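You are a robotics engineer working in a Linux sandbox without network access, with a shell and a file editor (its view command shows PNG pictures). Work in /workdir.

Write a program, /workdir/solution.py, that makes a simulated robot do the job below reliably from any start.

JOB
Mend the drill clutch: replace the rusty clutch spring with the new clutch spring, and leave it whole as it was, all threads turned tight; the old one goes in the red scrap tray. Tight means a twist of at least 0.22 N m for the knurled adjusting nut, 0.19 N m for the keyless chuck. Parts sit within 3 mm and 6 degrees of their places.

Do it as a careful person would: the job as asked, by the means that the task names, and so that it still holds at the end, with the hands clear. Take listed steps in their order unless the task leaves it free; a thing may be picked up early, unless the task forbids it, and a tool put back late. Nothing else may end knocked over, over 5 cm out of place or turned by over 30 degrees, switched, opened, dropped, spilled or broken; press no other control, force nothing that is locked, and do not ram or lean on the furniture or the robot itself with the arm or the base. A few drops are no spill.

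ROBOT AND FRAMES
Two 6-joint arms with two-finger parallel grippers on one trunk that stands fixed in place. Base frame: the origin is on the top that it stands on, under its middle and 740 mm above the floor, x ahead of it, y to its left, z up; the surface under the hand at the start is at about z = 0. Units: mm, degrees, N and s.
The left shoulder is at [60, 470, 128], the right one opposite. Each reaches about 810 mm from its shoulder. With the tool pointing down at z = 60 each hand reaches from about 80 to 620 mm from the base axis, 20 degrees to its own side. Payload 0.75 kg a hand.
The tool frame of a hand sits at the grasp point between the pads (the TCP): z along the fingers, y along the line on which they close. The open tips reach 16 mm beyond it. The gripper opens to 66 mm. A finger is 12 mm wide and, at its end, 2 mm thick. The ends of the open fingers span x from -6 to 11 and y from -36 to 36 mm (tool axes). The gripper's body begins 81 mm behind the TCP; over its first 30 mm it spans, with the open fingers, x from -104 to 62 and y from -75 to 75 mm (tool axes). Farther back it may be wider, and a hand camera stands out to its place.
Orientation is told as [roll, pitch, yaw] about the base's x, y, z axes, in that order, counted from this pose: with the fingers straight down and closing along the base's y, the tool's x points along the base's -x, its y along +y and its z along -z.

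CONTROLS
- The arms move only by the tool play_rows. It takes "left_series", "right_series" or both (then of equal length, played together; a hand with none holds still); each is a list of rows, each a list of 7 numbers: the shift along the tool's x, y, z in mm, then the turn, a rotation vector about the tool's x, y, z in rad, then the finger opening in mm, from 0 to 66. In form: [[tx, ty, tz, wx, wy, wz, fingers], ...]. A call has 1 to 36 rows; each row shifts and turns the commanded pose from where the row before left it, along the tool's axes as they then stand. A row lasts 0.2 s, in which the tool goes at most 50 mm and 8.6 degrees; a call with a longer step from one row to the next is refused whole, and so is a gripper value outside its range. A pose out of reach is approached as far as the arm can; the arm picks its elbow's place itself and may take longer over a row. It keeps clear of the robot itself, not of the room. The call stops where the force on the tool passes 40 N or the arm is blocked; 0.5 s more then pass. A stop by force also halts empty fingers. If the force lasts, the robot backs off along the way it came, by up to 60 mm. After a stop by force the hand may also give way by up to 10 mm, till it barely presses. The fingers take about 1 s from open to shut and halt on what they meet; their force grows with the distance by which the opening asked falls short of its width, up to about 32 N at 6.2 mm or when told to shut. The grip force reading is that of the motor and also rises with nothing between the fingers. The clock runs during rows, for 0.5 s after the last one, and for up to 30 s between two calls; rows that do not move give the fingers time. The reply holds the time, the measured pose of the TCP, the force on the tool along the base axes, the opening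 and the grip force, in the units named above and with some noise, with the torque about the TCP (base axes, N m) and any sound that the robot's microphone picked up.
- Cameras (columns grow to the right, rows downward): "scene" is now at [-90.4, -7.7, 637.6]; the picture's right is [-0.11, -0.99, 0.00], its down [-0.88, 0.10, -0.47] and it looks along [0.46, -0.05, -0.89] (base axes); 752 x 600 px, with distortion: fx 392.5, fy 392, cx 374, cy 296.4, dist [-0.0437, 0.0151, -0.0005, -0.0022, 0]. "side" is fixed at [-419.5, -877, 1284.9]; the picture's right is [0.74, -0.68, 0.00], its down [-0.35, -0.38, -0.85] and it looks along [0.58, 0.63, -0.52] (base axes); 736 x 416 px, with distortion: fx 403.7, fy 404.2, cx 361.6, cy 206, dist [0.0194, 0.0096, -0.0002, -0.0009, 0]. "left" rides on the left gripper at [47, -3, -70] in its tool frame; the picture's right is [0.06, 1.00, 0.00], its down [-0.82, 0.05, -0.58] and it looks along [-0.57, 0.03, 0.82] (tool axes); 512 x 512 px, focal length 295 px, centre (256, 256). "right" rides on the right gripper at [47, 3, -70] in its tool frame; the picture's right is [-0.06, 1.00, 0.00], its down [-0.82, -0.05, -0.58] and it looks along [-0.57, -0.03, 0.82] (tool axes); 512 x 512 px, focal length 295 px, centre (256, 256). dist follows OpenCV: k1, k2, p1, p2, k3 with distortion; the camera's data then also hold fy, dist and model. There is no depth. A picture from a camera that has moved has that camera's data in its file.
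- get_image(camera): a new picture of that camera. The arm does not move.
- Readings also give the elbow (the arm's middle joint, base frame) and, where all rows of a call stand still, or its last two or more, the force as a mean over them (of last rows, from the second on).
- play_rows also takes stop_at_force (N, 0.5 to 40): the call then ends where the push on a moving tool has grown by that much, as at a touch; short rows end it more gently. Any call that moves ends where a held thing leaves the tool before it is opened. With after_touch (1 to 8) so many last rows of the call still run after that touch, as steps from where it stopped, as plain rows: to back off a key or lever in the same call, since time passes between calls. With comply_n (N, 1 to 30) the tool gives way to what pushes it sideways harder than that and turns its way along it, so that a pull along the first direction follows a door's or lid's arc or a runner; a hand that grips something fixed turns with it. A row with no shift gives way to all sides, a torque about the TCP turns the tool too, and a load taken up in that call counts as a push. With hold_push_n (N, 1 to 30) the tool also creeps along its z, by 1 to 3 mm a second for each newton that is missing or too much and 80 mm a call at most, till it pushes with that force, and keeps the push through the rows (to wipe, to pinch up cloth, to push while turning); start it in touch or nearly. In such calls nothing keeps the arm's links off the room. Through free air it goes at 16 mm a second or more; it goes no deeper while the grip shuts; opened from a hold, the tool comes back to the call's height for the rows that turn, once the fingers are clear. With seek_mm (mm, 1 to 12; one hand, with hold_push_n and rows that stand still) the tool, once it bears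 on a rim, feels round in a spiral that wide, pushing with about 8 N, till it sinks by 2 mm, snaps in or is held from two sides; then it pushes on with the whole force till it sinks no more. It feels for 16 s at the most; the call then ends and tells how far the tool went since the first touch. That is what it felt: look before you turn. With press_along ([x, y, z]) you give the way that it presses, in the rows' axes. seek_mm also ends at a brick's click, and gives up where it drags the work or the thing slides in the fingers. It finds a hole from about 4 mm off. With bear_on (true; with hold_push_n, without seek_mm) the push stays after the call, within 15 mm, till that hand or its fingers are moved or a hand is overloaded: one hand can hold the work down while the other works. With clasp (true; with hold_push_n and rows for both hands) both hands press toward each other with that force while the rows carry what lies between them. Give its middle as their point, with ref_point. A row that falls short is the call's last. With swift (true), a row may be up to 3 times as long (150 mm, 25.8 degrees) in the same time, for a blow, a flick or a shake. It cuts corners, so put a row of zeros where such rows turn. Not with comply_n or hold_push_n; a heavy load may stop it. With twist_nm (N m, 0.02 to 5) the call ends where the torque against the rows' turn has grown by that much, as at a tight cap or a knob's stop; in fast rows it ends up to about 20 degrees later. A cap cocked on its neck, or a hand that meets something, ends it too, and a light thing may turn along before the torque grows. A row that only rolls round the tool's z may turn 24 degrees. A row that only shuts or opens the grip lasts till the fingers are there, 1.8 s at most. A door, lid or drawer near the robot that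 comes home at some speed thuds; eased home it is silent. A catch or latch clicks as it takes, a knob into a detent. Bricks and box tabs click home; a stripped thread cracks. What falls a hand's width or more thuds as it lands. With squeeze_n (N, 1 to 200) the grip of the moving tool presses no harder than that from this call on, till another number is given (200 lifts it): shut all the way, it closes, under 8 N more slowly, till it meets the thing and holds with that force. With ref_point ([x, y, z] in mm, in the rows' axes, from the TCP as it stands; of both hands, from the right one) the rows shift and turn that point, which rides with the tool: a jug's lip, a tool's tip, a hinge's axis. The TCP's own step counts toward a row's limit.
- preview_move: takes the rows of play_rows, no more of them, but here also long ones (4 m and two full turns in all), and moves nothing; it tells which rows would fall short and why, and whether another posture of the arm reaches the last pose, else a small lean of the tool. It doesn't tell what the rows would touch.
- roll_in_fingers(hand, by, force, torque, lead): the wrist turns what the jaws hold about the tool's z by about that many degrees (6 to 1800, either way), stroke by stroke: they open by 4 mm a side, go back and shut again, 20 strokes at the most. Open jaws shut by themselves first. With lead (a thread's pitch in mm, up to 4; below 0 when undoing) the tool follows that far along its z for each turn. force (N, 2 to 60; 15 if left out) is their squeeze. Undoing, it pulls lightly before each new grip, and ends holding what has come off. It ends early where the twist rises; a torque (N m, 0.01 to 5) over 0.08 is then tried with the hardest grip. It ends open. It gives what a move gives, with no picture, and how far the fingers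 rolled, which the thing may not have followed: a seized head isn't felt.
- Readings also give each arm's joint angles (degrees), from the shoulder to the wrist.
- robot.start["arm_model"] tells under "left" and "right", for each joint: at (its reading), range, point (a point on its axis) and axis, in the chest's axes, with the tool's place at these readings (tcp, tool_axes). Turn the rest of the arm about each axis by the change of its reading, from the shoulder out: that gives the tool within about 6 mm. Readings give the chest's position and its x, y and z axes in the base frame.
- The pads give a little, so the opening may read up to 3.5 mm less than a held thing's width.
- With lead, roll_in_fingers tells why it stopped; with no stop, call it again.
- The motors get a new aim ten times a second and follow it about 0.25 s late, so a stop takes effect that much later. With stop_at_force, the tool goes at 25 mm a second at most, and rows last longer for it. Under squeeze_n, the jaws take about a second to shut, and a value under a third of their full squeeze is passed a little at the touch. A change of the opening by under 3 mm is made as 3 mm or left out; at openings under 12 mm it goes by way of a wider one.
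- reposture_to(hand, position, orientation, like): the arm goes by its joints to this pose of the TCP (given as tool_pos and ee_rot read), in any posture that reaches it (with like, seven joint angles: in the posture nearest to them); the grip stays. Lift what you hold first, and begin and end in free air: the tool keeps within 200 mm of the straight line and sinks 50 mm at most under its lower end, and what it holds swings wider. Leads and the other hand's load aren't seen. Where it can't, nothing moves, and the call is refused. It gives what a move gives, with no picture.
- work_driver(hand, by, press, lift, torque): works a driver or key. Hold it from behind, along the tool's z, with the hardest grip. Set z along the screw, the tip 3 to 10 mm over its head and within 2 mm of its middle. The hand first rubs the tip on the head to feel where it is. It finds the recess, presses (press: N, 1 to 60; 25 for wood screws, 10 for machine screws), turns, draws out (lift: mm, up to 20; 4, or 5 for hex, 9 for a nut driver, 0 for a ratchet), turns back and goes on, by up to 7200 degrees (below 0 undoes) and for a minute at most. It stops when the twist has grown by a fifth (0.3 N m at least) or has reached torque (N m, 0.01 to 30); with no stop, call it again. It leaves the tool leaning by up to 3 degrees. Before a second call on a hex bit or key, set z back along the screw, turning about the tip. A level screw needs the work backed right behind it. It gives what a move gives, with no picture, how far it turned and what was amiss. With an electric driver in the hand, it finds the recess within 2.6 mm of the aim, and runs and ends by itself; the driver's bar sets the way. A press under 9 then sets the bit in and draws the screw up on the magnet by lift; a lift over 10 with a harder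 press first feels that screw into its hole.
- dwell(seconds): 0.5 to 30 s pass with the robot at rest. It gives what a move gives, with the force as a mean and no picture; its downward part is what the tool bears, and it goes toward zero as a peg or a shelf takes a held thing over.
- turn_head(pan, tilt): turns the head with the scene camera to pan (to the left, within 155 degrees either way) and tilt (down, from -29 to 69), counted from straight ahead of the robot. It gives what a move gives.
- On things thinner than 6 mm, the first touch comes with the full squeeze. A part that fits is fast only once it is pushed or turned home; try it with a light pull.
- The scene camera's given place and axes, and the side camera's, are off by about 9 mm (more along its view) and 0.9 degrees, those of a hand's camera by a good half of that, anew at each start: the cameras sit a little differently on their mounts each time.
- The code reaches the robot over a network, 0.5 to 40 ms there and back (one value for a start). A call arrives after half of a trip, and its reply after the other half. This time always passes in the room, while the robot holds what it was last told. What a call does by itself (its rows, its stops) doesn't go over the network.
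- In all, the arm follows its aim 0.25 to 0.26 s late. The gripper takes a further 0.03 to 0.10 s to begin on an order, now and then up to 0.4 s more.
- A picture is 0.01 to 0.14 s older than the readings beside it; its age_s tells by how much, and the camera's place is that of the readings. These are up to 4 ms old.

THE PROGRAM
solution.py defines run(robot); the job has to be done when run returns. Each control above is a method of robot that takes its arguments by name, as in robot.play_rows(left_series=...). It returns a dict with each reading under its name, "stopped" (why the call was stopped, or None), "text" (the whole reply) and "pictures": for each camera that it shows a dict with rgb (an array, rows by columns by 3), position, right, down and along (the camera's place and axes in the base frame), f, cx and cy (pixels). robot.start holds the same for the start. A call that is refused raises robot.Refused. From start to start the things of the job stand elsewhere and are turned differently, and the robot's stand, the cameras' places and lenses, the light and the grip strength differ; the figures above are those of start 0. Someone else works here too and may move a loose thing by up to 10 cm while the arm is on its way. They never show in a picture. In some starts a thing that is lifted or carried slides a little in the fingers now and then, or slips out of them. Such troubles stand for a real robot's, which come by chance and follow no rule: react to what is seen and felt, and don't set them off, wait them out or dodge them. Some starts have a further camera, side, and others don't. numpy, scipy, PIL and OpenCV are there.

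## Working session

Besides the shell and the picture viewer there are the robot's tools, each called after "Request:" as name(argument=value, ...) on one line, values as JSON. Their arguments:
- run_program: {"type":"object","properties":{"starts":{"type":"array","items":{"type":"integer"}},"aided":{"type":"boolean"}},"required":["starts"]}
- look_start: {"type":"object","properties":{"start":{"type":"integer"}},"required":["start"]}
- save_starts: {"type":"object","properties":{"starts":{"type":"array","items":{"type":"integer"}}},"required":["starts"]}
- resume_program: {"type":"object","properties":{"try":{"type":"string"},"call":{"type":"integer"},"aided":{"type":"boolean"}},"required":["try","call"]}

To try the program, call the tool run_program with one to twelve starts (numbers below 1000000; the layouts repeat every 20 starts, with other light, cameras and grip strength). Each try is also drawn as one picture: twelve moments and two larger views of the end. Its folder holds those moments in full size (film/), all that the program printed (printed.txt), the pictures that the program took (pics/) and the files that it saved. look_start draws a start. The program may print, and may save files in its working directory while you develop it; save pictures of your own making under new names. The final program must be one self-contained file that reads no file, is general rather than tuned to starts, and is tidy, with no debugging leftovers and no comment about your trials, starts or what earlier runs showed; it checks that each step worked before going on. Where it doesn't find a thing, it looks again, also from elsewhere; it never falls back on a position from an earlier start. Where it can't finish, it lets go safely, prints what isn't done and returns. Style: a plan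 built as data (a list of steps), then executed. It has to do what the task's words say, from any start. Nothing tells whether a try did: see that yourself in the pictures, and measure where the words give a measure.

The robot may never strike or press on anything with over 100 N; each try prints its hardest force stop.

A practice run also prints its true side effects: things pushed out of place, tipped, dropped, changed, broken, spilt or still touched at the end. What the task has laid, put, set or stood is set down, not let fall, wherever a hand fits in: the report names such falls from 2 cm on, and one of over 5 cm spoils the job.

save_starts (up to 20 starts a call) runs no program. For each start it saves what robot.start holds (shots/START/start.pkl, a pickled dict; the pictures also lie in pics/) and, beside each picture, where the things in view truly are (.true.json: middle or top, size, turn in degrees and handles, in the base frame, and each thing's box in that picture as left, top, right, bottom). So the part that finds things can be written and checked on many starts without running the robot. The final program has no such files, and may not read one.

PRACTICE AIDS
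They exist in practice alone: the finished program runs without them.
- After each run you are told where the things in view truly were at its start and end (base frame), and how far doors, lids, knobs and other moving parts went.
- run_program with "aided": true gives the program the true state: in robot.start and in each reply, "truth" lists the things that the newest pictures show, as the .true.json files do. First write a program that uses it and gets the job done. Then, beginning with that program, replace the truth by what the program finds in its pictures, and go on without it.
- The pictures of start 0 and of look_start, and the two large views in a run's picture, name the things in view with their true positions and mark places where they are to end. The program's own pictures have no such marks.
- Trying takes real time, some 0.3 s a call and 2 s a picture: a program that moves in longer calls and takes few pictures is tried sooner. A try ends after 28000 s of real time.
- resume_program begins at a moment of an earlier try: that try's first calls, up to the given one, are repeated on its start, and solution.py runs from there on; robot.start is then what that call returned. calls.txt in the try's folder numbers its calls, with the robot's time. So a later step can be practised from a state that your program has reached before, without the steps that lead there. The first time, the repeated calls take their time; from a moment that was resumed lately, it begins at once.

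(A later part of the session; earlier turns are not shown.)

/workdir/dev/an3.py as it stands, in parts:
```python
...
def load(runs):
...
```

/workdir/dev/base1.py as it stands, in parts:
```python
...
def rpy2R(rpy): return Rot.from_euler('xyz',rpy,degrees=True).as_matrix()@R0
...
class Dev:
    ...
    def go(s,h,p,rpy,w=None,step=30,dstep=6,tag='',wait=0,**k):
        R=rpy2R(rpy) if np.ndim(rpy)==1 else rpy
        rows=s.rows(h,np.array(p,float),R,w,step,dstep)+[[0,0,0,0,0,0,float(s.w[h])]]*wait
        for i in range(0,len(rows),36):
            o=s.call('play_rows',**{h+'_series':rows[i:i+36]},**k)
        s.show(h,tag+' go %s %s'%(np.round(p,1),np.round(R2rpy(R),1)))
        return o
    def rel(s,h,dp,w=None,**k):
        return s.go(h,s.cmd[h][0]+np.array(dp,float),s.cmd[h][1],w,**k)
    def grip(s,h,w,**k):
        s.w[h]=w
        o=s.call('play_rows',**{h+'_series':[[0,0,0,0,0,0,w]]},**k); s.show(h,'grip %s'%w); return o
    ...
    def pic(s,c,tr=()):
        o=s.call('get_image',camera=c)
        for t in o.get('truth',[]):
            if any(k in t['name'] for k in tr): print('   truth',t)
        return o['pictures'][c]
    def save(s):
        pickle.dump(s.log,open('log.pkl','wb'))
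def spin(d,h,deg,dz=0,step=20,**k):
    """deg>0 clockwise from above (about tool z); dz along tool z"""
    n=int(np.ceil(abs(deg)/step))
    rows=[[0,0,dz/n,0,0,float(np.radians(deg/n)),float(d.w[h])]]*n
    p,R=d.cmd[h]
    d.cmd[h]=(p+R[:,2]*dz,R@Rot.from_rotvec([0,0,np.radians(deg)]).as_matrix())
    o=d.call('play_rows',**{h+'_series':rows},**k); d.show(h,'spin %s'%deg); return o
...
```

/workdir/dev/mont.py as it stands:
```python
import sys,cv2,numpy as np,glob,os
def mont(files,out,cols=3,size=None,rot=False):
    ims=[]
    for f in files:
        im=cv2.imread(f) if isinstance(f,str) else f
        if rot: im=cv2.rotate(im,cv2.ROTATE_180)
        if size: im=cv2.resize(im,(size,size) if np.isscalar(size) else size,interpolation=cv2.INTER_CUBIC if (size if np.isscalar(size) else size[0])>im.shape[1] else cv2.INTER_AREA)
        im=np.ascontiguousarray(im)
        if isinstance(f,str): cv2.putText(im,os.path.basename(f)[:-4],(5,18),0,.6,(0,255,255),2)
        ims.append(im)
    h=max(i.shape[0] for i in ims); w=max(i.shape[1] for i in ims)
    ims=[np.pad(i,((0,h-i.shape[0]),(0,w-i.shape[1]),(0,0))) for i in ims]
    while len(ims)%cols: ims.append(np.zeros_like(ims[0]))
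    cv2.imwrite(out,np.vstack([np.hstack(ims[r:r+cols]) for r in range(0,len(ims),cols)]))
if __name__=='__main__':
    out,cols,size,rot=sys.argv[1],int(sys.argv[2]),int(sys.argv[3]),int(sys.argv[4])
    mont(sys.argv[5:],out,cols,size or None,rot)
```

Request:
resume_program(try="016_start0", call=468, aided=true)

```text
start 0: the program ran to its end; ended at 489 s after 21 calls; force stops 0; side effects: rw chuck is still touched; picture: runs/017_start0/film.png
truly, at the start (base frame, mm): clutch spring middle [145.0, 151.0, 12.0], turned -62.0 degrees; clutch collar middle [230.0, 0.0, 154.0], turned -90.0 degrees; keyless chuck middle [230.0, 0.0, 206.0], turned -90.0 degrees; red scrap tray top [240.0, -200.0, 4.0], turned -90.0 degrees; leaflet middle [473.0, 371.0, 133.0], turned -79.0 degrees; scrap tray middle [240.0, -200.0, 13.0], turned -90.0 degrees
truly, at the end (base frame, mm): clutch collar middle [230.0, 0.0, 154.0], turned -91.0 degrees; keyless chuck middle [230.0, 0.0, 211.0], turned 137.0 degrees; rusty clutch spring middle [109.0, 261.0, 8.0], turned -89.0 degrees; red scrap tray top [240.0, -200.0, 4.0], turned -90.0 degrees; scrap tray middle [240.0, -200.0, 13.0], turned -90.0 degrees; spares tray middle [145.0, 151.0, 6.0], turned -62.0 degrees
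[235.2  -0.4 223.8] [  0.   0. 130.] t 484.8 l p [232.9, 0.8, 215.8] r [-0.3, -1.3, 130.0] F [-8.1, 19.0, -9.3] T [-0.21, -0.12, 0.01] w 40.7 31.9 q [69.7, 32.8, 0.0, 44.1, 0.1, 104.4, -160.3] None []
   truth {'name': 'keyless chuck', 'centre': [230.0, 2.0, 212.0], 'size': [42.0, 42.0, 63.0], 'yaw': 137.0, 'tilt': 4, 'foot_top_z': [179.0, 245.0]}
10  go [236.   -1.  223.8] [  0.   0. 130.] t 485.5 l p [233.0, 0.6, 215.5] r [-0.4, -1.7, 130.0] F [-7.3, 20.7, -9.4] T [-0.11, -0.06, 0.01] w 40.7 31.3 q [69.7, 33.2, 0.0, 43.5, 0.2, 104.9, -160.3] None []
   truth {'name': 'keyless chuck', 'centre': [230.0, 1.0, 212.0], 'size': [42.0, 42.0, 63.0], 'yaw': 137.0, 'tilt': 4, 'foot_top_z': [179.0, 245.0]}
12  go [236.8  -1.6 223.8] [  0.   0. 130.] t 486.3 l p [233.0, 0.5, 215.4] r [-0.4, -1.8, 129.9] F [-9.0, 21.0, -8.3] T [-0.07, -0.07, 0.03] w 40.7 31.5 q [69.7, 33.4, 0.0, 43.2, 0.2, 105.2, -160.4] None []
   truth {'name': 'keyless chuck', 'centre': [230.0, 1.0, 212.0], 'size': [42.0, 42.0, 63.0], 'yaw': 137.0, 'tilt': 3, 'foot_top_z': [179.0, 245.0]}
14  go [237.6  -2.2 223.8] [  0.   0. 130.] t 487.0 l p [233.3, -0.2, 215.5] r [-0.5, -1.9, 129.9] F [-8.2, 23.9, -8.6] T [-0.05, -0.04, 0.04] w 40.7 31.8 q [69.7, 33.9, 0.0, 42.4, 0.2, 105.6, -160.5] None []
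   truth {'name': 'keyless chuck', 'centre': [230.0, 1.0, 212.0], 'size': [42.0, 42.0, 63.0], 'yaw': 137.0, 'tilt': 2, 'foot_top_z': [179.0, 244.0]}
16  go [238.4  -2.8 223.8] [  0.   0. 130.] t 487.8 l p [233.4, -0.8, 214.8] r [-0.6, -2.2, 129.7] F [-10.5, 24.9, -10.4] T [-0.06, -0.34, 0.03] w 40.7 32.0 q [69.7, 34.3, 0.0, 41.8, 0.1, 106.1, -160.6] None []
   truth {'name': 'keyless chuck', 'centre': [230.0, 0.0, 211.0], 'size': [42.0, 42.0, 63.0], 'yaw': 137.0, 'tilt': 0, 'foot_top_z': [179.0, 242.0]}
18  go [239.2  -3.4 223.8] [  0.   0. 130.] t 488.5 l p [233.4, -0.8, 214.8] r [-0.6, -2.2, 129.7] F [-11.0, 24.6, -9.3] T [-0.07, -0.3, 0.01] w 40.7 31.7 q [69.7, 34.3, 0.0, 41.8, 0.1, 106.1, -160.6] None []
   truth {'name': 'keyless chuck', 'centre': [230.0, 0.0, 211.0], 'size': [42.0, 42.0, 63.0], 'yaw': 137.0, 'tilt': 0, 'foot_top_z': [179.0, 242.0]}
20  go [240.   -4.  223.8] [  0.   0. 130.] t 489.3 l p [233.4, -0.9, 214.8] r [-0.7, -2.4, 129.7] F [-12.6, 27.9, -10.2] T [-0.23, -0.18, 0.06] w 40.7 31.7 q [69.7, 34.6, 0.0, 41.2, 0.2, 106.6, -160.6] None []
   truth {'name': 'keyless chuck', 'centre': [230.0, 0.0, 211.0], 'size': [42.0, 42.0, 63.0], 'yaw': 137.0, 'tilt': 0, 'foot_top_z': [179.0, 242.0]}
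```

```bash
cd /workdir; cat runs/017_start0/printed.txt | cut -c1-390; tail -2 runs/017_start0/calls.txt
```

```text
1  go [232.    2.  223.8] [  0.   0. 130.] t 481.8 l p [229.8, 2.4, 218.4] r [-0.1, -0.6, 129.9] F [-5.1, 14.5, -6.3] T [-0.28, -0.22, 0.03] w 40.7 32.1 q [70.0, 31.3, 0.0, 46.3, 0.1, 103.0, -160.1] None []
2  go [232.8   1.4 223.8] [  0.   0. 130.] t 482.5 l p [229.8, 2.3, 218.4] r [-0.2, -0.8, 129.9] F [-5.9, 16.3, -6.6] T [-0.2, -0.18, 0.0] w 40.7 31.9 q [70.0, 31.5, 0.0, 45.9, 0.1, 103.4, -160.1] None []
   truth {'name': 'keyless chuck', 'centre': [226.0, 3.0, 215.0], 'size': [42.0, 42.0, 63.0], 'yaw': 137.0, 'tilt': 2, 'foot_top_z': [182.0, 247.0]}
4  go [233.6   0.8 223.8] [  0.   0. 130.] t 483.3 l p [230.2, 1.7, 218.4] r [-0.2, -0.9, 129.9] F [-6.6, 16.4, -7.4] T [-0.21, -0.14, 0.04] w 40.7 32.3 q [70.0, 31.8, 0.0, 45.4, 0.1, 103.7, -160.1] None []
   truth {'name': 'keyless chuck', 'centre': [227.0, 3.0, 215.0], 'size': [42.0, 42.0, 63.0], 'yaw': 137.0, 'tilt': 2, 'foot_top_z': [182.0, 247.0]}
6  go [2.344e+02 2.000e-01 2.238e+02] [  0.   0. 130.] t 484.0 l p [232.9, 1.0, 216.0] r [-0.3, -1.2, 130.1] F [-6.8, 17.0, -9.7] T [-0.22, -0.13, 0.01] w 40.7 32.2 q [69.7, 32.5, 0.0, 44.6, 0.1, 104.1, -160.2] None []
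   truth {'name': 'keyless chuck', 'centre': [230.0, 2.0, 212.0], 'size': [42.0, 42.0, 63.0], 'yaw': 137.0, 'tilt': 4, 'foot_top_z': [179.0, 246.0]}
8  go [235.2  -0.4 223.8] [  0.   0. 130.] t 484.8 l p [232.9, 0.8, 215.8] r [-0.3, -1.3, 130.0] F [-8.1, 19.0, -9.3] T [-0.21, -0.12, 0.01] w 40.7 31.9 q [69.7, 32.8, 0.0, 44.1, 0.1, 104.4, -160.3] None []
   truth {'name': 'keyless chuck', 'centre': [230.0, 2.0, 212.0], 'size': [42.0, 42.0, 63.0], 'yaw': 137.0, 'tilt': 4, 'foot_top_z': [179.0, 245.0]}
10  go [236.   -1.  223.8] [  0.   0. 130.] t 485.5 l p [233.0, 0.6, 215.5] r [-0.4, -1.7, 130.0] F [-7.3, 20.7, -9.4] T [-0.11, -0.06, 0.01] w 40.7 31.3 q [69.7, 33.2, 0.0, 43.5, 0.2, 104.9, -160.3] None []
   truth {'name': 'keyless chuck', 'centre': [230.0, 1.0, 212.0], 'size': [42.0, 42.0, 63.0], 'yaw': 137.0, 'tilt': 4, 'foot_top_z': [179.0, 245.0]}
12  go [236.8  -1.6 223.8] [  0.   0. 130.] t 486.3 l p [233.0, 0.5, 215.4] r [-0.4, -1.8, 129.9] F [-9.0, 21.0, -8.3] T [-0.07, -0.07, 0.03] w 40.7 31.5 q [69.7, 33.4, 0.0, 43.2, 0.2, 105.2, -160.4] None []
   truth {'name': 'keyless chuck', 'centre': [230.0, 1.0, 212.0], 'size': [42.0, 42.0, 63.0], 'yaw': 137.0, 'tilt': 3, 'foot_top_z': [179.0, 245.0]}
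14  go [237.6  -2.2 223.8] [  0.   0. 130.] t 487.0 l p [233.3, -0.2, 215.5] r [-0.5, -1.9, 129.9] F [-8.2, 23.9, -8.6] T [-0.05, -0.04, 0.04] w 40.7 31.8 q [69.7, 33.9, 0.0, 42.4, 0.2, 105.6, -160.5] None []
   truth {'name': 'keyless chuck', 'centre': [230.0, 1.0, 212.0], 'size': [42.0, 42.0, 63.0], 'yaw': 137.0, 'tilt': 2, 'foot_top_z': [179.0, 244.0]}
16  go [238.4  -2.8 223.8] [  0.   0. 130.] t 487.8 l p [233.4, -0.8, 214.8] r [-0.6, -2.2, 129.7] F [-10.5, 24.9, -10.4] T [-0.06, -0.34, 0.03] w 40.7 32.0 q [69.7, 34.3, 0.0, 41.8, 0.1, 106.1, -160.6] None []
   truth {'name': 'keyless chuck', 'centre': [230.0, 0.0, 211.0], 'size': [42.0, 42.0, 63.0], 'yaw': 137.0, 'tilt': 0, 'foot_top_z': [179.0, 242.0]}
18  go [239.2  -3.4 223.8] [  0.   0. 130.] t 488.5 l p [233.4, -0.8, 214.8] r [-0.6, -2.2, 129.7] F [-11.0, 24.6, -9.3] T [-0.07, -0.3, 0.01] w 40.7 31.7 q [69.7, 34.3, 0.0, 41.8, 0.1, 106.1, -160.6] None []
   truth {'name': 'keyless chuck', 'centre': [230.0, 0.0, 211.0], 'size': [42.0, 42.0, 63.0], 'yaw': 137.0, 'tilt': 0, 'foot_top_z': [179.0, 242.0]}
20  go [240.   -4.  223.8] [  0.   0. 130.] t 489.3 l p [233.4, -0.9, 214.8] r [-0.7, -2.4, 129.7] F [-12.6, 27.9, -10.2] T [-0.23, -0.18, 0.06] w 40.7 31.7 q [69.7, 34.6, 0.0, 41.2, 0.2, 106.6, -160.6] None []
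   truth {'name': 'keyless chuck', 'centre': [230.0, 0.0, 211.0], 'size': [42.0, 42.0, 63.0], 'yaw': 137.0, 'tilt': 0, 'foot_top_z': [179.0, 242.0]}
488 489.3 s play_rows
489 489.3 s get_image
```

```bash
cd /workdir; cat dev/base1.py > solution.py; cat >> solution.py <<'EOF'
def run(robot):
    d=Dev(robot)
    L='left'
    d.w[L]=0
    d.cmd[L]=(np.array([240,-4,223.8]),rpy2R([0,0,130]))
    d.go(L,[232,1,222],[0,0,130]); d.pic(L,['chuck'])
    for k in range(5):
        d.grip(L,60)
        spin(d,L,-320)
        d.grip(L,0)
        o=spin(d,L,320,1.1,twist_nm=0.25); d.pic(L,['chuck'])
        if o['stopped']: break
    for i in range(10):
        o=spin(d,L,3,0,step=10)
        if i%2: d.pic(L,['chuck'])
    d.grip(L,66)
    d.rel(L,[0,0,40]); d.pic(L,['chuck'])
    d.save()
EOF
```

```text
(no output)
```

Request:
resume_program(try="017_start0", call=489, aided=true)

```text
start 0: the program ran to its end; ended at 552 s after 45 calls; force stops 0; side effects: none; picture: runs/018_start0/film.png
truly, at the start (base frame, mm): clutch spring middle [145.0, 151.0, 12.0], turned -62.0 degrees; clutch collar middle [230.0, 0.0, 154.0], turned -90.0 degrees; keyless chuck middle [230.0, 0.0, 206.0], turned -90.0 degrees; red scrap tray top [240.0, -200.0, 4.0], turned -90.0 degrees; leaflet middle [473.0, 371.0, 133.0], turned -79.0 degrees; scrap tray middle [240.0, -200.0, 13.0], turned -90.0 degrees
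truly, at the end (base frame, mm): clutch collar middle [230.0, 0.0, 154.0], turned -91.0 degrees; keyless chuck middle [230.0, 0.0, 206.0], turned 121.0 degrees; rusty clutch spring middle [109.0, 261.0, 8.0], turned -89.0 degrees; red scrap tray top [240.0, -200.0, 4.0], turned -90.0 degrees; scrap tray middle [240.0, -200.0, 13.0], turned -90.0 degrees; spares tray middle [145.0, 151.0, 6.0], turned -62.0 degrees
}
31 spin 3 t 544.9 l p [231.9, 1.6, 203.5] r [-0.7, 1.8, -96.1] F [1.5, -5.8, 1.6] T [0.17, -0.01, 0.37] w 40.9 32.1 q [69.9, 32.3, 0.0, 47.5, -0.2, 102.2, -26.2] None []
32 spin 3 t 545.6 l p [231.9, 1.6, 203.5] r [-0.7, 1.6, -99.2] F [6.5, -19.7, 11.8] T [0.37, 0.24, 0.36] w 40.9 32.1 q [69.9, 32.0, 0.0, 47.9, -0.2, 101.8, -29.4] None []
   truth {'name': 'keyless chuck', 'centre': [230.0, 0.0, 206.0], 'size': [42.0, 42.0, 63.0], 'yaw': 121.0, 'tilt': 0, 'foot_top_z': [174.0, 237.0]}
34 spin 3 t 546.4 l p [232.0, 1.9, 203.5] r [-0.6, 1.8, -100.8] F [-6.0, 13.0, -4.4] T [-0.28, -0.11, 0.63] w 40.9 31.7 q [70.0, 32.1, 0.0, 47.8, -0.4, 102.0, -30.9] None []
35 spin 3 t 547.1 l p [232.0, 2.0, 203.5] r [-0.8, 1.7, -104.0] F [0.2, -1.5, -0.2] T [0.13, -0.14, 0.64] w 41.2 31.8 q [69.9, 32.1, 0.0, 47.8, -0.3, 102.0, -34.1] None []
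   truth {'name': 'keyless chuck', 'centre': [230.0, 0.0, 206.0], 'size': [42.0, 42.0, 63.0], 'yaw': 121.0, 'tilt': 0, 'foot_top_z': [174.0, 237.0]}
37 spin 3 t 547.9 l p [232.0, 1.8, 203.5] r [-1.0, 1.6, -107.4] F [-1.8, -1.2, -0.6] T [0.01, -0.18, 0.55] w 41.2 31.9 q [69.9, 32.1, 0.0, 47.8, -0.2, 102.0, -37.6] None []
38 spin 3 t 548.8 l p [231.9, 1.4, 203.5] r [-1.0, 1.5, -111.7] F [-1.0, -2.6, -0.9] T [-0.21, 0.05, 0.31] w 40.7 31.9 q [70.0, 32.1, 0.0, 47.8, -0.3, 101.9, -41.8] None []
   truth {'name': 'keyless chuck', 'centre': [230.0, 0.0, 206.0], 'size': [42.0, 42.0, 63.0], 'yaw': 121.0, 'tilt': 0, 'foot_top_z': [174.0, 237.0]}
40 spin 3 t 549.5 l p [232.1, 1.8, 203.6] r [-1.2, 1.5, -113.8] F [1.3, -7.0, -0.1] T [0.24, -0.18, 0.47] w 40.7 32.2 q [69.9, 32.1, 0.0, 47.7, -0.3, 102.1, -44.0] None []
41 spin 3 t 550.3 l p [232.1, 1.8, 203.5] r [-1.2, 1.5, -115.0] F [2.4, -9.8, 5.6] T [-0.07, 0.03, 0.69] w 40.7 31.7 q [69.9, 32.1, 0.0, 47.8, -0.2, 102.0, -45.1] None []
   truth {'name': 'keyless chuck', 'centre': [230.0, 0.0, 206.0], 'size': [42.0, 42.0, 63.0], 'yaw': 121.0, 'tilt': 0, 'foot_top_z': [174.0, 237.0]}
43 grip 66 t 551.4 l p [232.1, 1.9, 203.4] r [-1.3, 1.4, -119.7] F [2.9, -8.6, 3.0] T [0.01, 0.08, -0.02] w 65.8 0.0 q [69.9, 32.1, 0.0, 47.8, -0.3, 102.0, -49.9] None []
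44  go [232.    1.  256.5] [  0.   0. 100.] t 552.3 l p [232.1, 2.2, 245.8] r [-1.3, 1.4, -119.7] F [-6.0, 17.6, -9.4] T [-0.2, -0.04, 0.01] w 65.8 0.1 q [69.9, 36.7, 0.0, 31.3, -0.3, 113.9, -49.9] None []
   truth {'name': 'keyless chuck', 'centre': [230.0, 0.0, 206.0], 'size': [42.0, 42.0, 63.0], 'yaw': 121.0, 'tilt': 0, 'foot_top_z': [174.0, 237.0]}
```

```bash
cd /workdir; cat runs/018_start0/printed.txt | cut -c1-490; tail -2 runs/018_start0/calls.txt
```

```text
1  go [232   1 222] [  0.   0. 130.] t 490.0 l p [233.4, -0.6, 214.8] r [-0.3, -1.0, 129.7] F [6.9, -17.0, 12.4] T [0.62, -0.16, -0.07] w 40.7 32.1 q [69.8, 32.8, 0.0, 44.5, 0.0, 103.8, -160.6] None []
   truth {'name': 'keyless chuck', 'centre': [230.0, 0.0, 211.0], 'size': [42.0, 42.0, 63.0], 'yaw': 137.0, 'tilt': 0, 'foot_top_z': [179.0, 242.0]}
3 grip 60 t 491.8 l p [233.5, -0.1, 214.7] r [-0.4, -1.1, 129.7] F [-4.0, 13.9, -7.0] T [-0.28, -0.12, 0.01] w 59.8 0.0 q [69.8, 32.7, 0.0, 44.5, 0.0, 103.9, -160.5] None []
4 spin -320 t 495.5 l p [233.0, 0.3, 208.9] r [0.5, -1.5, 89.6] F [5.5, -14.0, 5.6] T [0.24, 0.1, 0.03] w 59.8 0.1 q [69.8, 32.7, 0.0, 45.7, 0.0, 103.2, 159.4] None []
5 grip 0 t 497.2 l p [232.1, 0.5, 209.2] r [0.6, -1.6, 89.9] F [-0.8, 3.5, -0.4] T [-0.15, 0.02, 0.02] w 41.2 32.0 q [69.9, 32.7, 0.0, 45.6, 0.0, 103.4, 159.8] None []
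6 spin 320 t 500.9 l p [232.1, 1.1, 208.6] r [-0.9, -1.7, 130.8] F [1.9, -6.6, 2.4] T [0.68, -0.28, 0.01] w 40.9 31.3 q [70.0, 32.7, 0.0, 45.8, -0.3, 103.4, -159.4] None []
   truth {'name': 'keyless chuck', 'centre': [230.0, 0.0, 210.0], 'size': [42.0, 42.0, 63.0], 'yaw': 180.0, 'tilt': 0, 'foot_top_z': [178.0, 241.0]}
8 grip 60 t 502.3 l p [232.0, 1.5, 208.8] r [-1.0, -1.8, 130.7] F [-3.0, 10.9, -6.1] T [-0.31, -0.07, 0.01] w 59.8 0.0 q [70.0, 32.7, 0.0, 45.8, -0.3, 103.5, -159.5] None []
9 spin -320 t 506.2 l p [231.6, 0.1, 207.1] r [0.6, -1.6, 89.6] F [-0.3, -0.8, -1.9] T [-0.19, -0.15, 0.0] w 59.8 0.1 q [69.9, 32.6, 0.0, 46.1, 0.0, 102.8, 159.5] None []
10 grip 0 t 507.8 l p [231.8, 0.5, 207.2] r [0.6, -1.6, 90.0] F [3.7, -10.4, 1.5] T [0.29, 0.26, 0.01] w 41.2 31.8 q [69.9, 32.6, 0.0, 46.2, 0.0, 102.9, 159.9] None []
11 spin 320 t 511.5 l p [232.5, 0.7, 207.0] r [-0.9, -1.6, 130.9] F [4.8, -11.1, 5.1] T [0.68, -0.25, 0.03] w 41.2 31.9 q [69.9, 32.6, 0.0, 46.3, -0.3, 102.9, -159.3] None []
   truth {'name': 'keyless chuck', 'centre': [230.0, 0.0, 209.0], 'size': [42.0, 42.0, 63.0], 'yaw': -139.0, 'tilt': 0, 'foot_top_z': [177.0, 240.0]}
13 grip 60 t 513.5 l p [232.4, 1.1, 207.1] r [-1.0, -1.7, 130.9] F [-3.6, 10.1, -5.0] T [-0.27, -0.09, -0.02] w 60.0 0.0 q [70.0, 32.6, 0.0, 46.2, -0.3, 103.1, -159.3] None []
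14 spin -320 t 517.3 l p [232.3, 0.5, 205.4] r [0.7, -1.7, 89.7] F [0.1, 1.4, -3.2] T [-0.15, 0.0, 0.0] w 60.0 0.1 q [69.8, 32.6, 0.0, 46.6, 0.0, 102.6, 159.5] None []
15 grip 0 t 518.9 l p [231.8, 0.4, 205.5] r [0.6, -1.8, 89.8] F [-5.5, 13.1, -7.7] T [-0.3, -0.27, 0.01] w 41.2 32.1 q [69.9, 32.6, 0.0, 46.5, 0.0, 102.7, 159.7] None []
16 spin 320 t 522.6 l p [232.2, 0.7, 204.9] r [-1.0, -1.7, 130.7] F [2.2, -6.2, 2.5] T [0.56, -0.27, 0.04] w 40.9 30.9 q [69.9, 32.6, 0.0, 46.8, -0.3, 102.6, -159.4] None []
   truth {'name': 'keyless chuck', 'centre': [230.0, 0.0, 207.0], 'size': [42.0, 42.0, 63.0], 'yaw': -99.0, 'tilt': 0, 'foot_top_z': [176.0, 239.0]}
18 grip 60 t 524.0 l p [232.1, 1.1, 205.0] r [-1.0, -1.8, 130.5] F [-3.4, 9.9, -4.9] T [-0.3, -0.1, -0.01] w 59.8 0.1 q [70.0, 32.6, 0.0, 46.7, -0.3, 102.7, -159.6] None []
19 spin -320 t 527.7 l p [232.1, -0.3, 204.0] r [0.7, -1.5, 89.6] F [3.6, -13.4, 4.9] T [0.2, 0.13, -0.04] w 59.8 0.1 q [69.9, 32.5, 0.0, 47.0, 0.1, 102.1, 159.5] None []
20 grip 0 t 529.4 l p [231.9, -0.3, 204.0] r [0.6, -1.5, 89.7] F [0.6, -0.9, 0.0] T [-0.03, -0.12, -0.04] w 40.7 31.6 q [69.9, 32.5, 0.0, 47.0, 0.1, 102.1, 159.6] None []
21 spin 320 t 533.1 l p [232.9, 0.2, 203.7] r [-0.8, -1.4, 130.6] F [2.1, -6.6, 2.2] T [0.54, -0.14, 0.05] w 40.7 31.2 q [69.9, 32.4, 0.0, 47.3, -0.3, 101.9, -159.6] None []
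   truth {'name': 'keyless chuck', 'centre': [230.0, 0.0, 206.0], 'size': [42.0, 42.0, 63.0], 'yaw': -59.0, 'tilt': 0, 'foot_top_z': [175.0, 238.0]}
23 grip 60 t 534.6 l p [232.8, 0.3, 203.8] r [-0.9, -1.4, 130.4] F [-3.2, 7.5, -3.1] T [-0.28, -0.06, 0.01] w 59.6 0.1 q [69.9, 32.4, 0.0, 47.2, -0.3, 102.0, -159.8] None []
24 spin -320 t 538.4 l p [232.0, -0.3, 204.1] r [0.5, -1.4, 89.6] F [5.6, -13.4, 5.3] T [0.28, 0.09, 0.03] w 59.6 0.0 q [69.9, 32.3, 0.0, 47.3, 0.0, 101.9, 159.5] None []
25 grip 0 t 540.0 l p [231.7, -0.4, 204.0] r [0.6, -1.4, 89.9] F [5.7, -16.7, 8.2] T [0.31, 0.22, -0.01] w 40.7 31.3 q [69.9, 32.3, 0.0, 47.3, 0.1, 101.8, 159.8] None []
26 spin 320 t 542.7 l p [232.0, 1.5, 203.5] r [-0.6, 1.8, -91.6] F [-3.2, 9.6, -0.6] T [-0.42, -0.14, -0.3] w 41.2 31.7 q [69.9, 32.3, 0.0, 47.5, -0.1, 102.2, -21.8] stopped in row 11 (left hand): the torque grew by the amount asked; the commanded pose is now the measured one ['stopped in row 11 (left hand): the torque grew by the amount asked; the commanded pose is now the measured one']
   truth {'name': 'keyless chuck', 'centre': [230.0, 0.0, 206.0], 'size': [42.0, 42.0, 63.0], 'yaw': 129.0, 'tilt': 0, 'foot_top_z': [174.0, 237.0]}
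28 spin 3 t 543.4 l p [231.9, 1.6, 203.5] r [-0.6, 1.9, -91.5] F [0.9, -3.6, 0.6] T [0.08, 0.0, 0.12] w 40.9 31.9 q [69.9, 32.3, 0.0, 47.5, -0.2, 102.2, -21.7] None []
29 spin 3 t 544.1 l p [231.9, 1.6, 203.5] r [-0.6, 1.9, -93.2] F [1.7, -5.1, 1.7] T [0.21, -0.07, 0.39] w 40.9 32.5 q [69.9, 32.3, 0.0, 47.5, -0.2, 102.2, -23.4] None []
   truth {'name': 'keyless chuck', 'centre': [230.0, 0.0, 206.0], 'size': [42.0, 42.0, 63.0], 'yaw': 127.0, 'tilt': 0, 'foot_top_z': [174.0, 237.0]}
31 spin 3 t 544.9 l p [231.9, 1.6, 203.5] r [-0.7, 1.8, -96.1] F [1.5, -5.8, 1.6] T [0.17, -0.01, 0.37] w 40.9 32.1 q [69.9, 32.3, 0.0, 47.5, -0.2, 102.2, -26.2] None []
32 spin 3 t 545.6 l p [231.9, 1.6, 203.5] r [-0.7, 1.6, -99.2] F [6.5, -19.7, 11.8] T [0.37, 0.24, 0.36] w 40.9 32.1 q [69.9, 32.0, 0.0, 47.9, -0.2, 101.8, -29.4] None []
   truth {'name': 'keyless chuck', 'centre': [230.0, 0.0, 206.0], 'size': [42.0, 42.0, 63.0], 'yaw': 121.0, 'tilt': 0, 'foot_top_z': [174.0, 237.0]}
34 spin 3 t 546.4 l p [232.0, 1.9, 203.5] r [-0.6, 1.8, -100.8] F [-6.0, 13.0, -4.4] T [-0.28, -0.11, 0.63] w 40.9 31.7 q [70.0, 32.1, 0.0, 47.8, -0.4, 102.0, -30.9] None []
35 spin 3 t 547.1 l p [232.0, 2.0, 203.5] r [-0.8, 1.7, -104.0] F [0.2, -1.5, -0.2] T [0.13, -0.14, 0.64] w 41.2 31.8 q [69.9, 32.1, 0.0, 47.8, -0.3, 102.0, -34.1] None []
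   truth {'name': 'keyless chuck', 'centre': [230.0, 0.0, 206.0], 'size': [42.0, 42.0, 63.0], 'yaw': 121.0, 'tilt': 0, 'foot_top_z': [174.0, 237.0]}
37 spin 3 t 547.9 l p [232.0, 1.8, 203.5] r [-1.0, 1.6, -107.4] F [-1.8, -1.2, -0.6] T [0.01, -0.18, 0.55] w 41.2 31.9 q [69.9, 32.1, 0.0, 47.8, -0.2, 102.0, -37.6] None []
38 spin 3 t 548.8 l p [231.9, 1.4, 203.5] r [-1.0, 1.5, -111.7] F [-1.0, -2.6, -0.9] T [-0.21, 0.05, 0.31] w 40.7 31.9 q [70.0, 32.1, 0.0, 47.8, -0.3, 101.9, -41.8] None []
   truth {'name': 'keyless chuck', 'centre': [230.0, 0.0, 206.0], 'size': [42.0, 42.0, 63.0], 'yaw': 121.0, 'tilt': 0, 'foot_top_z': [174.0, 237.0]}
40 spin 3 t 549.5 l p [232.1, 1.8, 203.6] r [-1.2, 1.5, -113.8] F [1.3, -7.0, -0.1] T [0.24, -0.18, 0.47] w 40.7 32.2 q [69.9, 32.1, 0.0, 47.7, -0.3, 102.1, -44.0] None []
41 spin 3 t 550.3 l p [232.1, 1.8, 203.5] r [-1.2, 1.5, -115.0] F [2.4, -9.8, 5.6] T [-0.07, 0.03, 0.69] w 40.7 31.7 q [69.9, 32.1, 0.0, 47.8, -0.2, 102.0, -45.1] None []
   truth {'name': 'keyless chuck', 'centre': [230.0, 0.0, 206.0], 'size': [42.0, 42.0, 63.0], 'yaw': 121.0, 'tilt': 0, 'foot_top_z': [174.0, 237.0]}
43 grip 66 t 551.4 l p [232.1, 1.9, 203.4] r [-1.3, 1.4, -119.7] F [2.9, -8.6, 3.0] T [0.01, 0.08, -0.02] w 65.8 0.0 q [69.9, 32.1, 0.0, 47.8, -0.3, 102.0, -49.9] None []
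44  go [232.    1.  256.5] [  0.   0. 100.] t 552.3 l p [232.1, 2.2, 245.8] r [-1.3, 1.4, -119.7] F [-6.0, 17.6, -9.4] T [-0.2, -0.04, 0.01] w 65.8 0.1 q [69.9, 36.7, 0.0, 31.3, -0.3, 113.9, -49.9] None []
   truth {'name': 'keyless chuck', 'centre': [230.0, 0.0, 206.0], 'size': [42.0, 42.0, 63.0], 'yaw': 121.0, 'tilt': 0, 'foot_top_z': [174.0, 237.0]}
533 552.3 s play_rows
534 552.4 s get_image
```

```bash
cd /workdir; P=runs/009_start0/pics; python3 dev/mont.py pics/a.png 2 950 1 $P/317_left.png $P/319_left.png $P/325_left.png $P/329_left.png; ls runs/002_start0/pics runs/004_start0/pics | grep png | tr '\n' ' '
```

```text
000_left.png 000_right.png 000_scene.png 000_side.png 005_left.png 007_left.png 010_left.png 012_left.png 014_left.png 017_left.png 019_left.png 021_left.png 023_left.png 025_left.png 030_left.png 031_scene.png 000_left.png 000_right.png 000_scene.png 000_side.png 005_left.png 007_left.png 010_left.png 012_left.png 014_left.png 016_left.png 018_left.png 021_left.png 023_left.png 027_left.png 028_right.png 032_right.png 034_right.png 040_right.png 043_right.png 049_right.png 051_right.png 
```

View /workdir/pics/a.png

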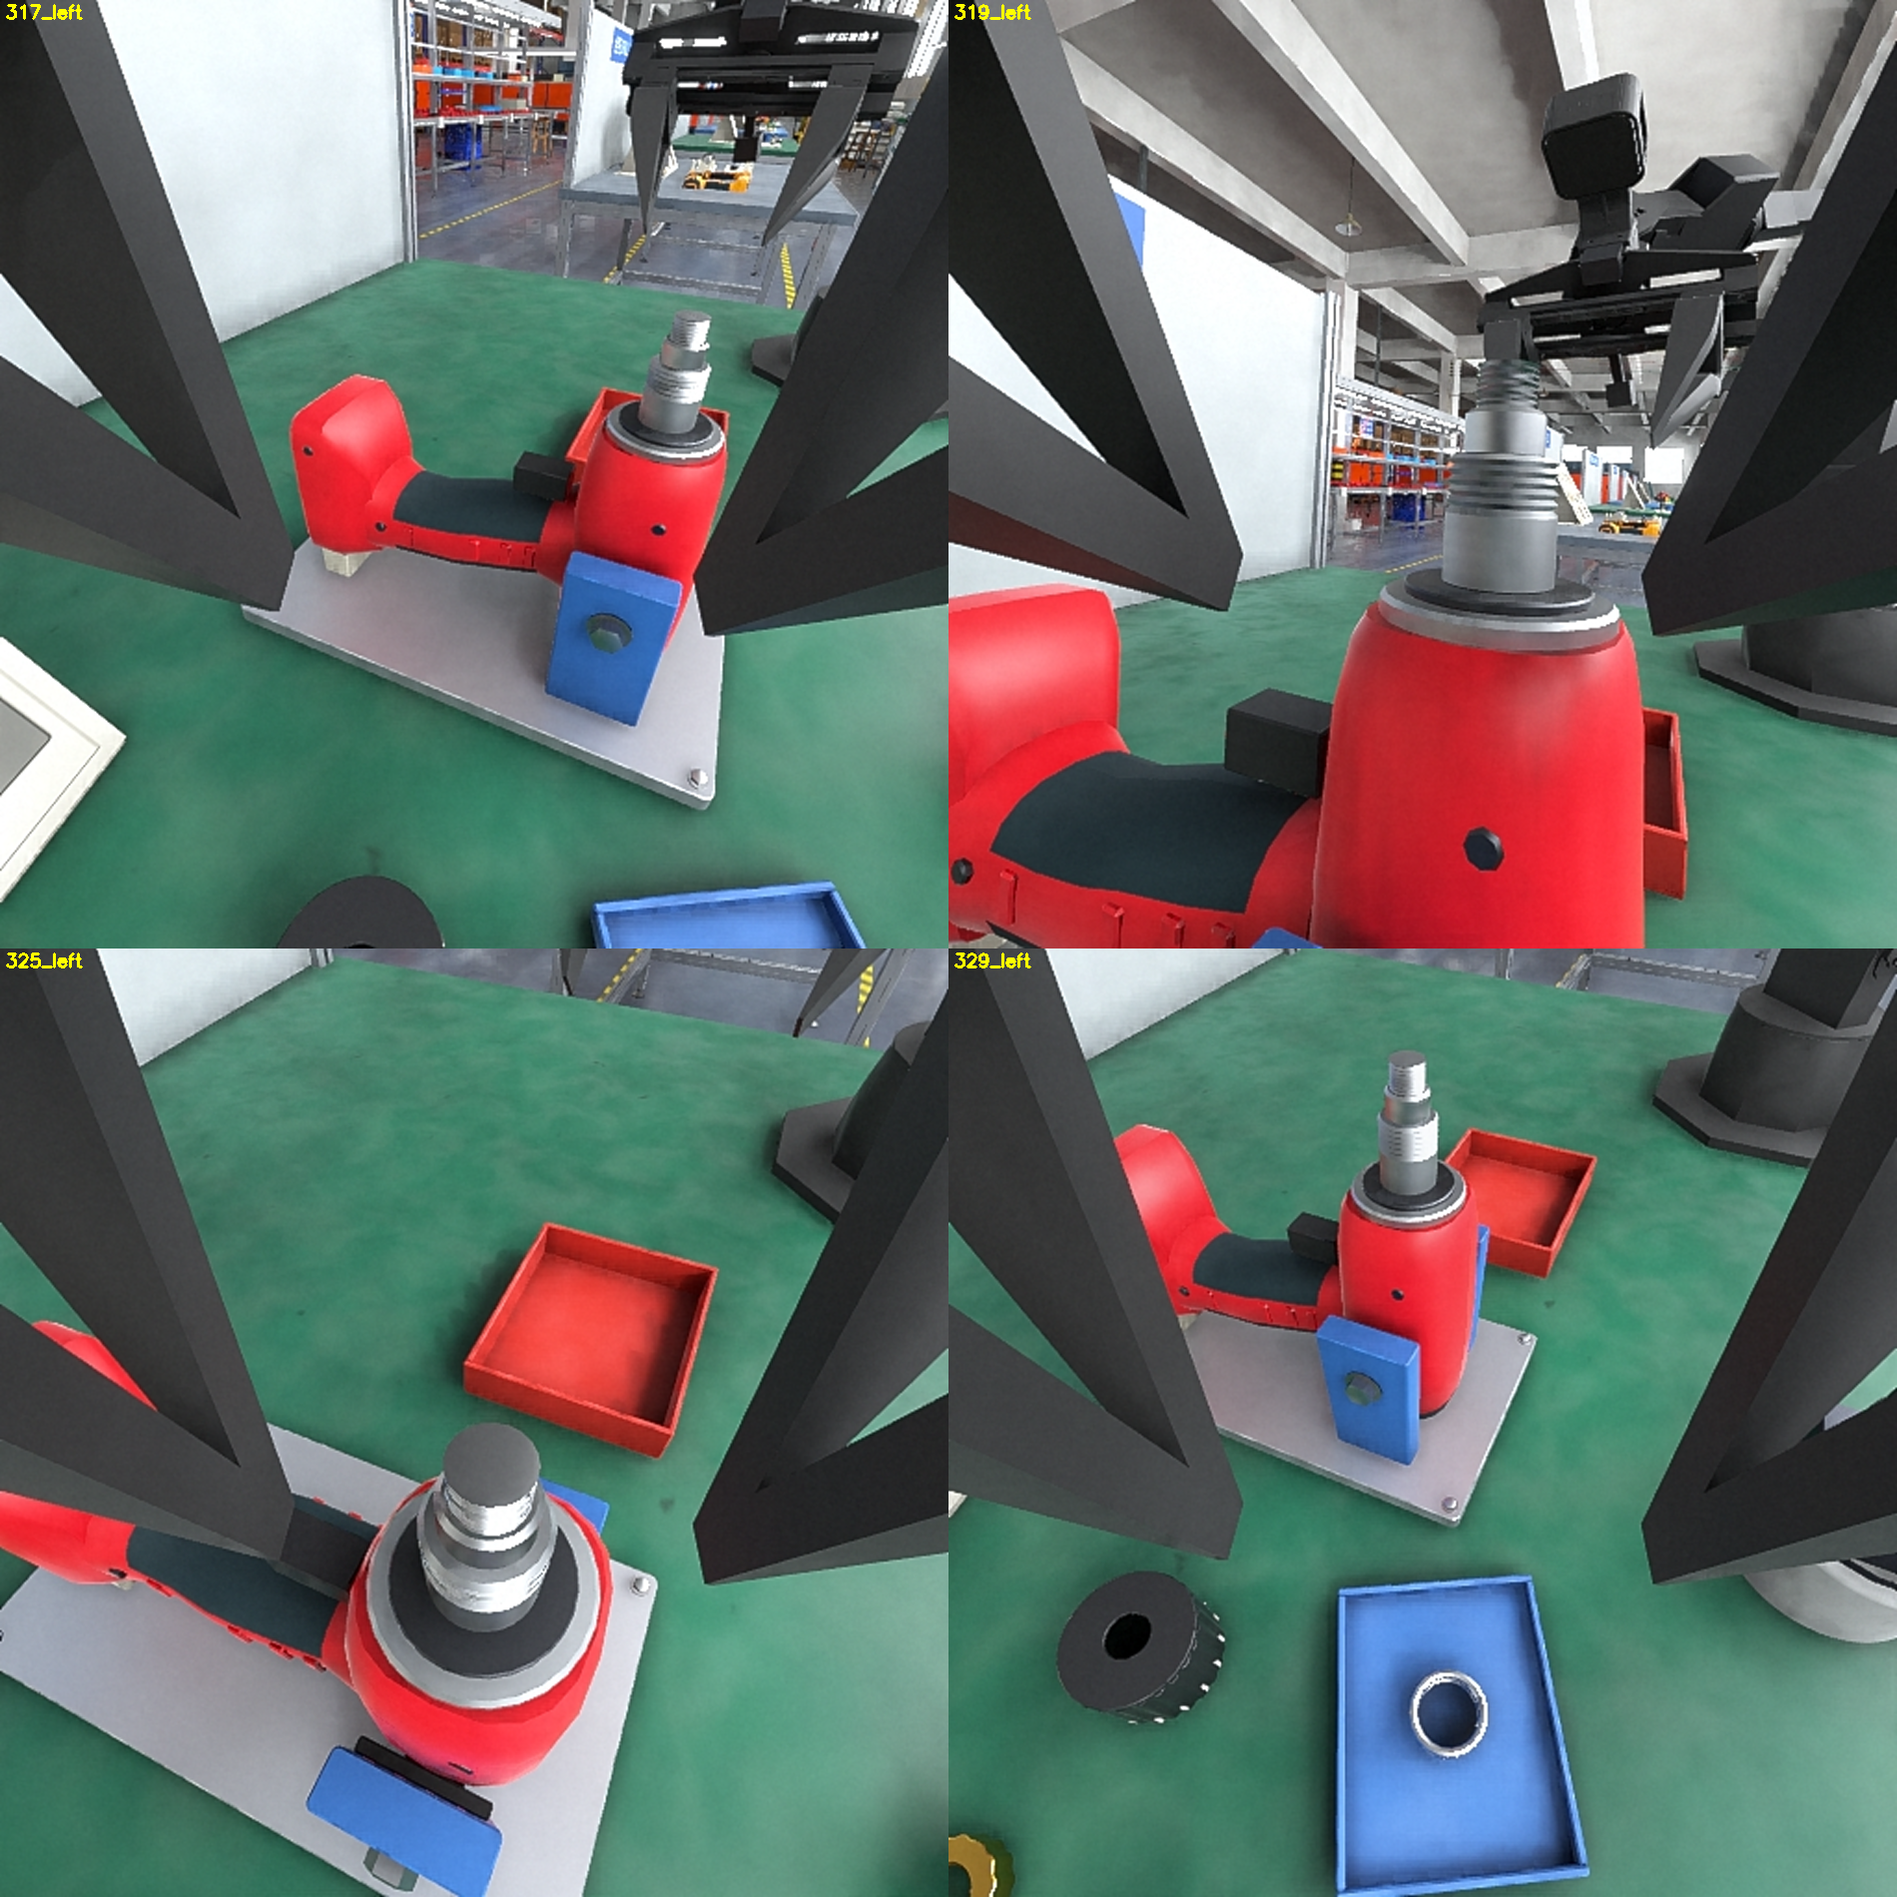

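```bash
cd /workdir; cat > dev/lay.py <<'EOF'
import json,glob,numpy as np,cv2
from mont import mont
def truth(s):
    T={}
    for f in glob.glob(f'/workdir/shots/{s}/pics/*.true.json'):
        j=json.load(open(f))
        for t in (j if isinstance(j,list) else j.get('things',j)):
            T.setdefault(t['name'],t)
    return T
if __name__=='__main__':
  ims=[]
  for s in range(20):
    T=truth(s)
    im=np.full((330,460,3),255,np.uint8)
    P=lambda x,y:(int(250-y*.4),int(300-x*.4))
    def box(c,sz,yaw,col):
        a=np.radians(yaw); R=np.array([[np.cos(a),-np.sin(a)],[np.sin(a),np.cos(a)]])
        pts=[P(*(np.array(c[:2])+R@(np.array(sz[:2])/2*k))) for k in([1,1],[1,-1],[-1,-1],[-1,1])]
        cv2.polylines(im,[np.array(pts)],True,col,1)
    out=[]
    for n,t in T.items():
        c=t.get('centre') or t.get('top')
        box(c,t['size'],t['yaw'],(0,0,255) if 'scrap' in n else (255,0,0) if 'spring' in n or 'spares' in n else (0,0,0))
        out.append((n[:9],[int(v) for v in c[:2]],int(t['yaw'])))
        if 'chuck' in n: box([c[0]+75,c[1]],[260,140],0,(90,90,90))
    for y in(470,-470): cv2.circle(im,P(60,y),40,(0,0,0),1)
    cv2.circle(im,P(0,0),18,(0,0,0),1)
    cv2.putText(im,str(s),(5,20),0,.7,(0,0,0),2); cv2.rectangle(im,(0,0),(459,329),(0,0,0))
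    print(s,sorted(out)); ims.append(im)
  mont(ims,'/workdir/pics/a.png',4)
EOF
cd dev; head -c 600 ../shots/0/pics/000_scene.true.json; python3 lay.py
```

```text
{"time_s": 0.0, "things": [{"name": "clutch spring", "centre": [145.0, 151.0, 12.0], "size": [32.0, 32.0, 16.0], "yaw": -62.0, "tilt": 0, "foot_top_z": [4.0, 20.0], "box": [257, 338, 277, 358]}, {"name": "clutch collar", "centre": [230.0, 0.0, 154.0], "size": [53.0, 53.0, 39.0], "yaw": -90.0, "tilt": 0, "foot_top_z": [134.0, 173.0], "box": [328, 236, 366, 274]}, {"name": "keyless chuck", "centre": [230.0, 0.0, 206.0], "size": [42.0, 42.0, 63.0], "yaw": -90.0, "tilt": 0, "foot_top_z": [174.0, 237.0], "box": [328, 213, 360, 256]}, {"name": "red scrap tray", "top": [240.0, -200.0, 4.0], "size": [0 [('clutch co', [230, 0], -90), ('clutch sp', [145, 151], -62), ('keyless c', [230, 0], -90), ('leaflet', [473, 371], -79), ('red scrap', [240, -200], -90), ('scrap tra', [240, -200], -90)]
1 [('clutch co', [280, -100], -90), ('clutch sp', [220, 87], -72), ('keyless c', [280, -100], -90), ('red scrap', [290, -300], -90), ('scrap tra', [290, -300], -90)]
2 [('clutch co', [180, 100], -90), ('clutch sp', [220, 258], -108), ('keyless c', [180, 100], -90), ('leaflet', [454, 416], -91), ('red scrap', [190, -100], -90), ('spares tr', [220, 258], -108)]
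3 [('clutch co', [180, -50], -90), ('clutch sp', [162, 99], -98), ('keyless c', [180, -50], -90), ('leaflet', [523, 180], -83), ('red scrap', [190, -250], -90), ('scrap tra', [190, -250], -90)]
4 [('clutch co', [280, 0], -90), ('clutch sp', [240, 191], -65), ('keyless c', [280, 0], -90), ('leaflet', [482, 367], -91), ('red scrap', [290, -200], -90), ('scrap tra', [290, -200], -90), ('spares tr', [240, 191], -65)]
5 [('clutch co', [180, 100], -90), ('clutch sp', [246, 335], -105), ('keyless c', [180, 100], -90), ('leaflet', [458, 399], -95), ('red scrap', [190, -100], -90), ('spares tr', [246, 335], -105)]
6 [('clutch co', [130, -50], -90), ('clutch sp', [128, 177], -117), ('keyless c', [130, -50], -90), ('leaflet', [408, 240], -106), ('red scrap', [140, -250], -90), ('scrap tra', [140, -250], -90)]
7 [('clutch co', [180, 50], -90), ('clutch sp', [275, 213], -60), ('keyless c', [180, 50], -90), ('leaflet', [511, 344], -101), ('red scrap', [190, -150], -90), ('spares tr', [275, 213], -60)]
8 [('clutch co', [280, -100], -90), ('clutch sp', [407, 96], -115), ('keyless c', [280, -100], -90), ('red scrap', [290, -300], -90), ('scrap tra', [290, -300], -90)]
9 [('clutch co', [180, -100], -90), ('clutch sp', [151, 64], -75), ('keyless c', [180, -100], -90), ('leaflet', [412, 230], -87), ('red scrap', [190, -300], -90), ('scrap tra', [190, -300], -90)]
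10 [('clutch co', [230, 50], -90), ('clutch sp', [330, 254], -68), ('keyless c', [230, 50], -90), ('leaflet', [585, 335], -79), ('red scrap', [240, -150], -90), ('spares tr', [330, 254], -68)]
11 [('clutch co', [180, 100], -90), ('clutch sp', [202, 289], -97), ('keyless c', [180, 100], -90), ('leaflet', [459, 392], -94), ('red scrap', [190, -100], -90), ('spares tr', [202, 289], -97)]
12 [('clutch co', [280, 50], -90), ('clutch sp', [336, 266], -58), ('keyless c', [280, 50], -90), ('leaflet', [603, 349], -82), ('red scrap', [290, -150], -90), ('spares tr', [336, 266], -58)]
13 [('clutch co', [280, 0], -90), ('clutch sp', [202, 156], -93), ('keyless c', [280, 0], -90), ('leaflet', [499, 336], -100), ('red scrap', [290, -200], -90), ('scrap tra', [290, -200], -90)]
14 [('clutch co', [180, 0], -90), ('clutch sp', [244, 178], -75), ('keyless c', [180, 0], -90), ('leaflet', [566, 195], -90), ('red scrap', [190, -200], -90), ('scrap tra', [190, -200], -90), ('spares tr', [244, 178], -75)]
15 [('clutch co', [230, 0], -90), ('clutch sp', [138, 169], -65), ('keyless c', [230, 0], -90), ('leaflet', [527, 317], -79), ('red scrap', [240, -200], -90), ('scrap tra', [240, -200], -90)]
16 [('clutch co', [230, 50], -90), ('clutch sp', [244, 224], -119), ('keyless c', [230, 50], -90), ('leaflet', [503, 369], -100), ('red scrap', [240, -150], -90), ('spares tr', [244, 224], -119)]
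17 [('clutch co', [230, 50], -90), ('clutch sp', [337, 224], -115), ('keyless c', [230, 50], -90), ('leaflet', [579, 316], -81), ('red scrap', [240, -150], -90), ('spares tr', [337, 224], -115)]
18 [('clutch co', [180, 100], -90), ('clutch sp', [118, 312], -66), ('keyless c', [180, 100], -90), ('leaflet', [576, 276], -89), ('red scrap', [190, -100], -90), ('spares tr', [118, 312], -66)]
19 [('clutch co', [180, 0], -90), ('clutch sp', [80, 178], -64), ('keyless c', [180, 0], -90), ('leaflet', [510, 240], -70), ('red scrap', [190, -200], -90), ('scrap tra', [190, -200], -90)]
```

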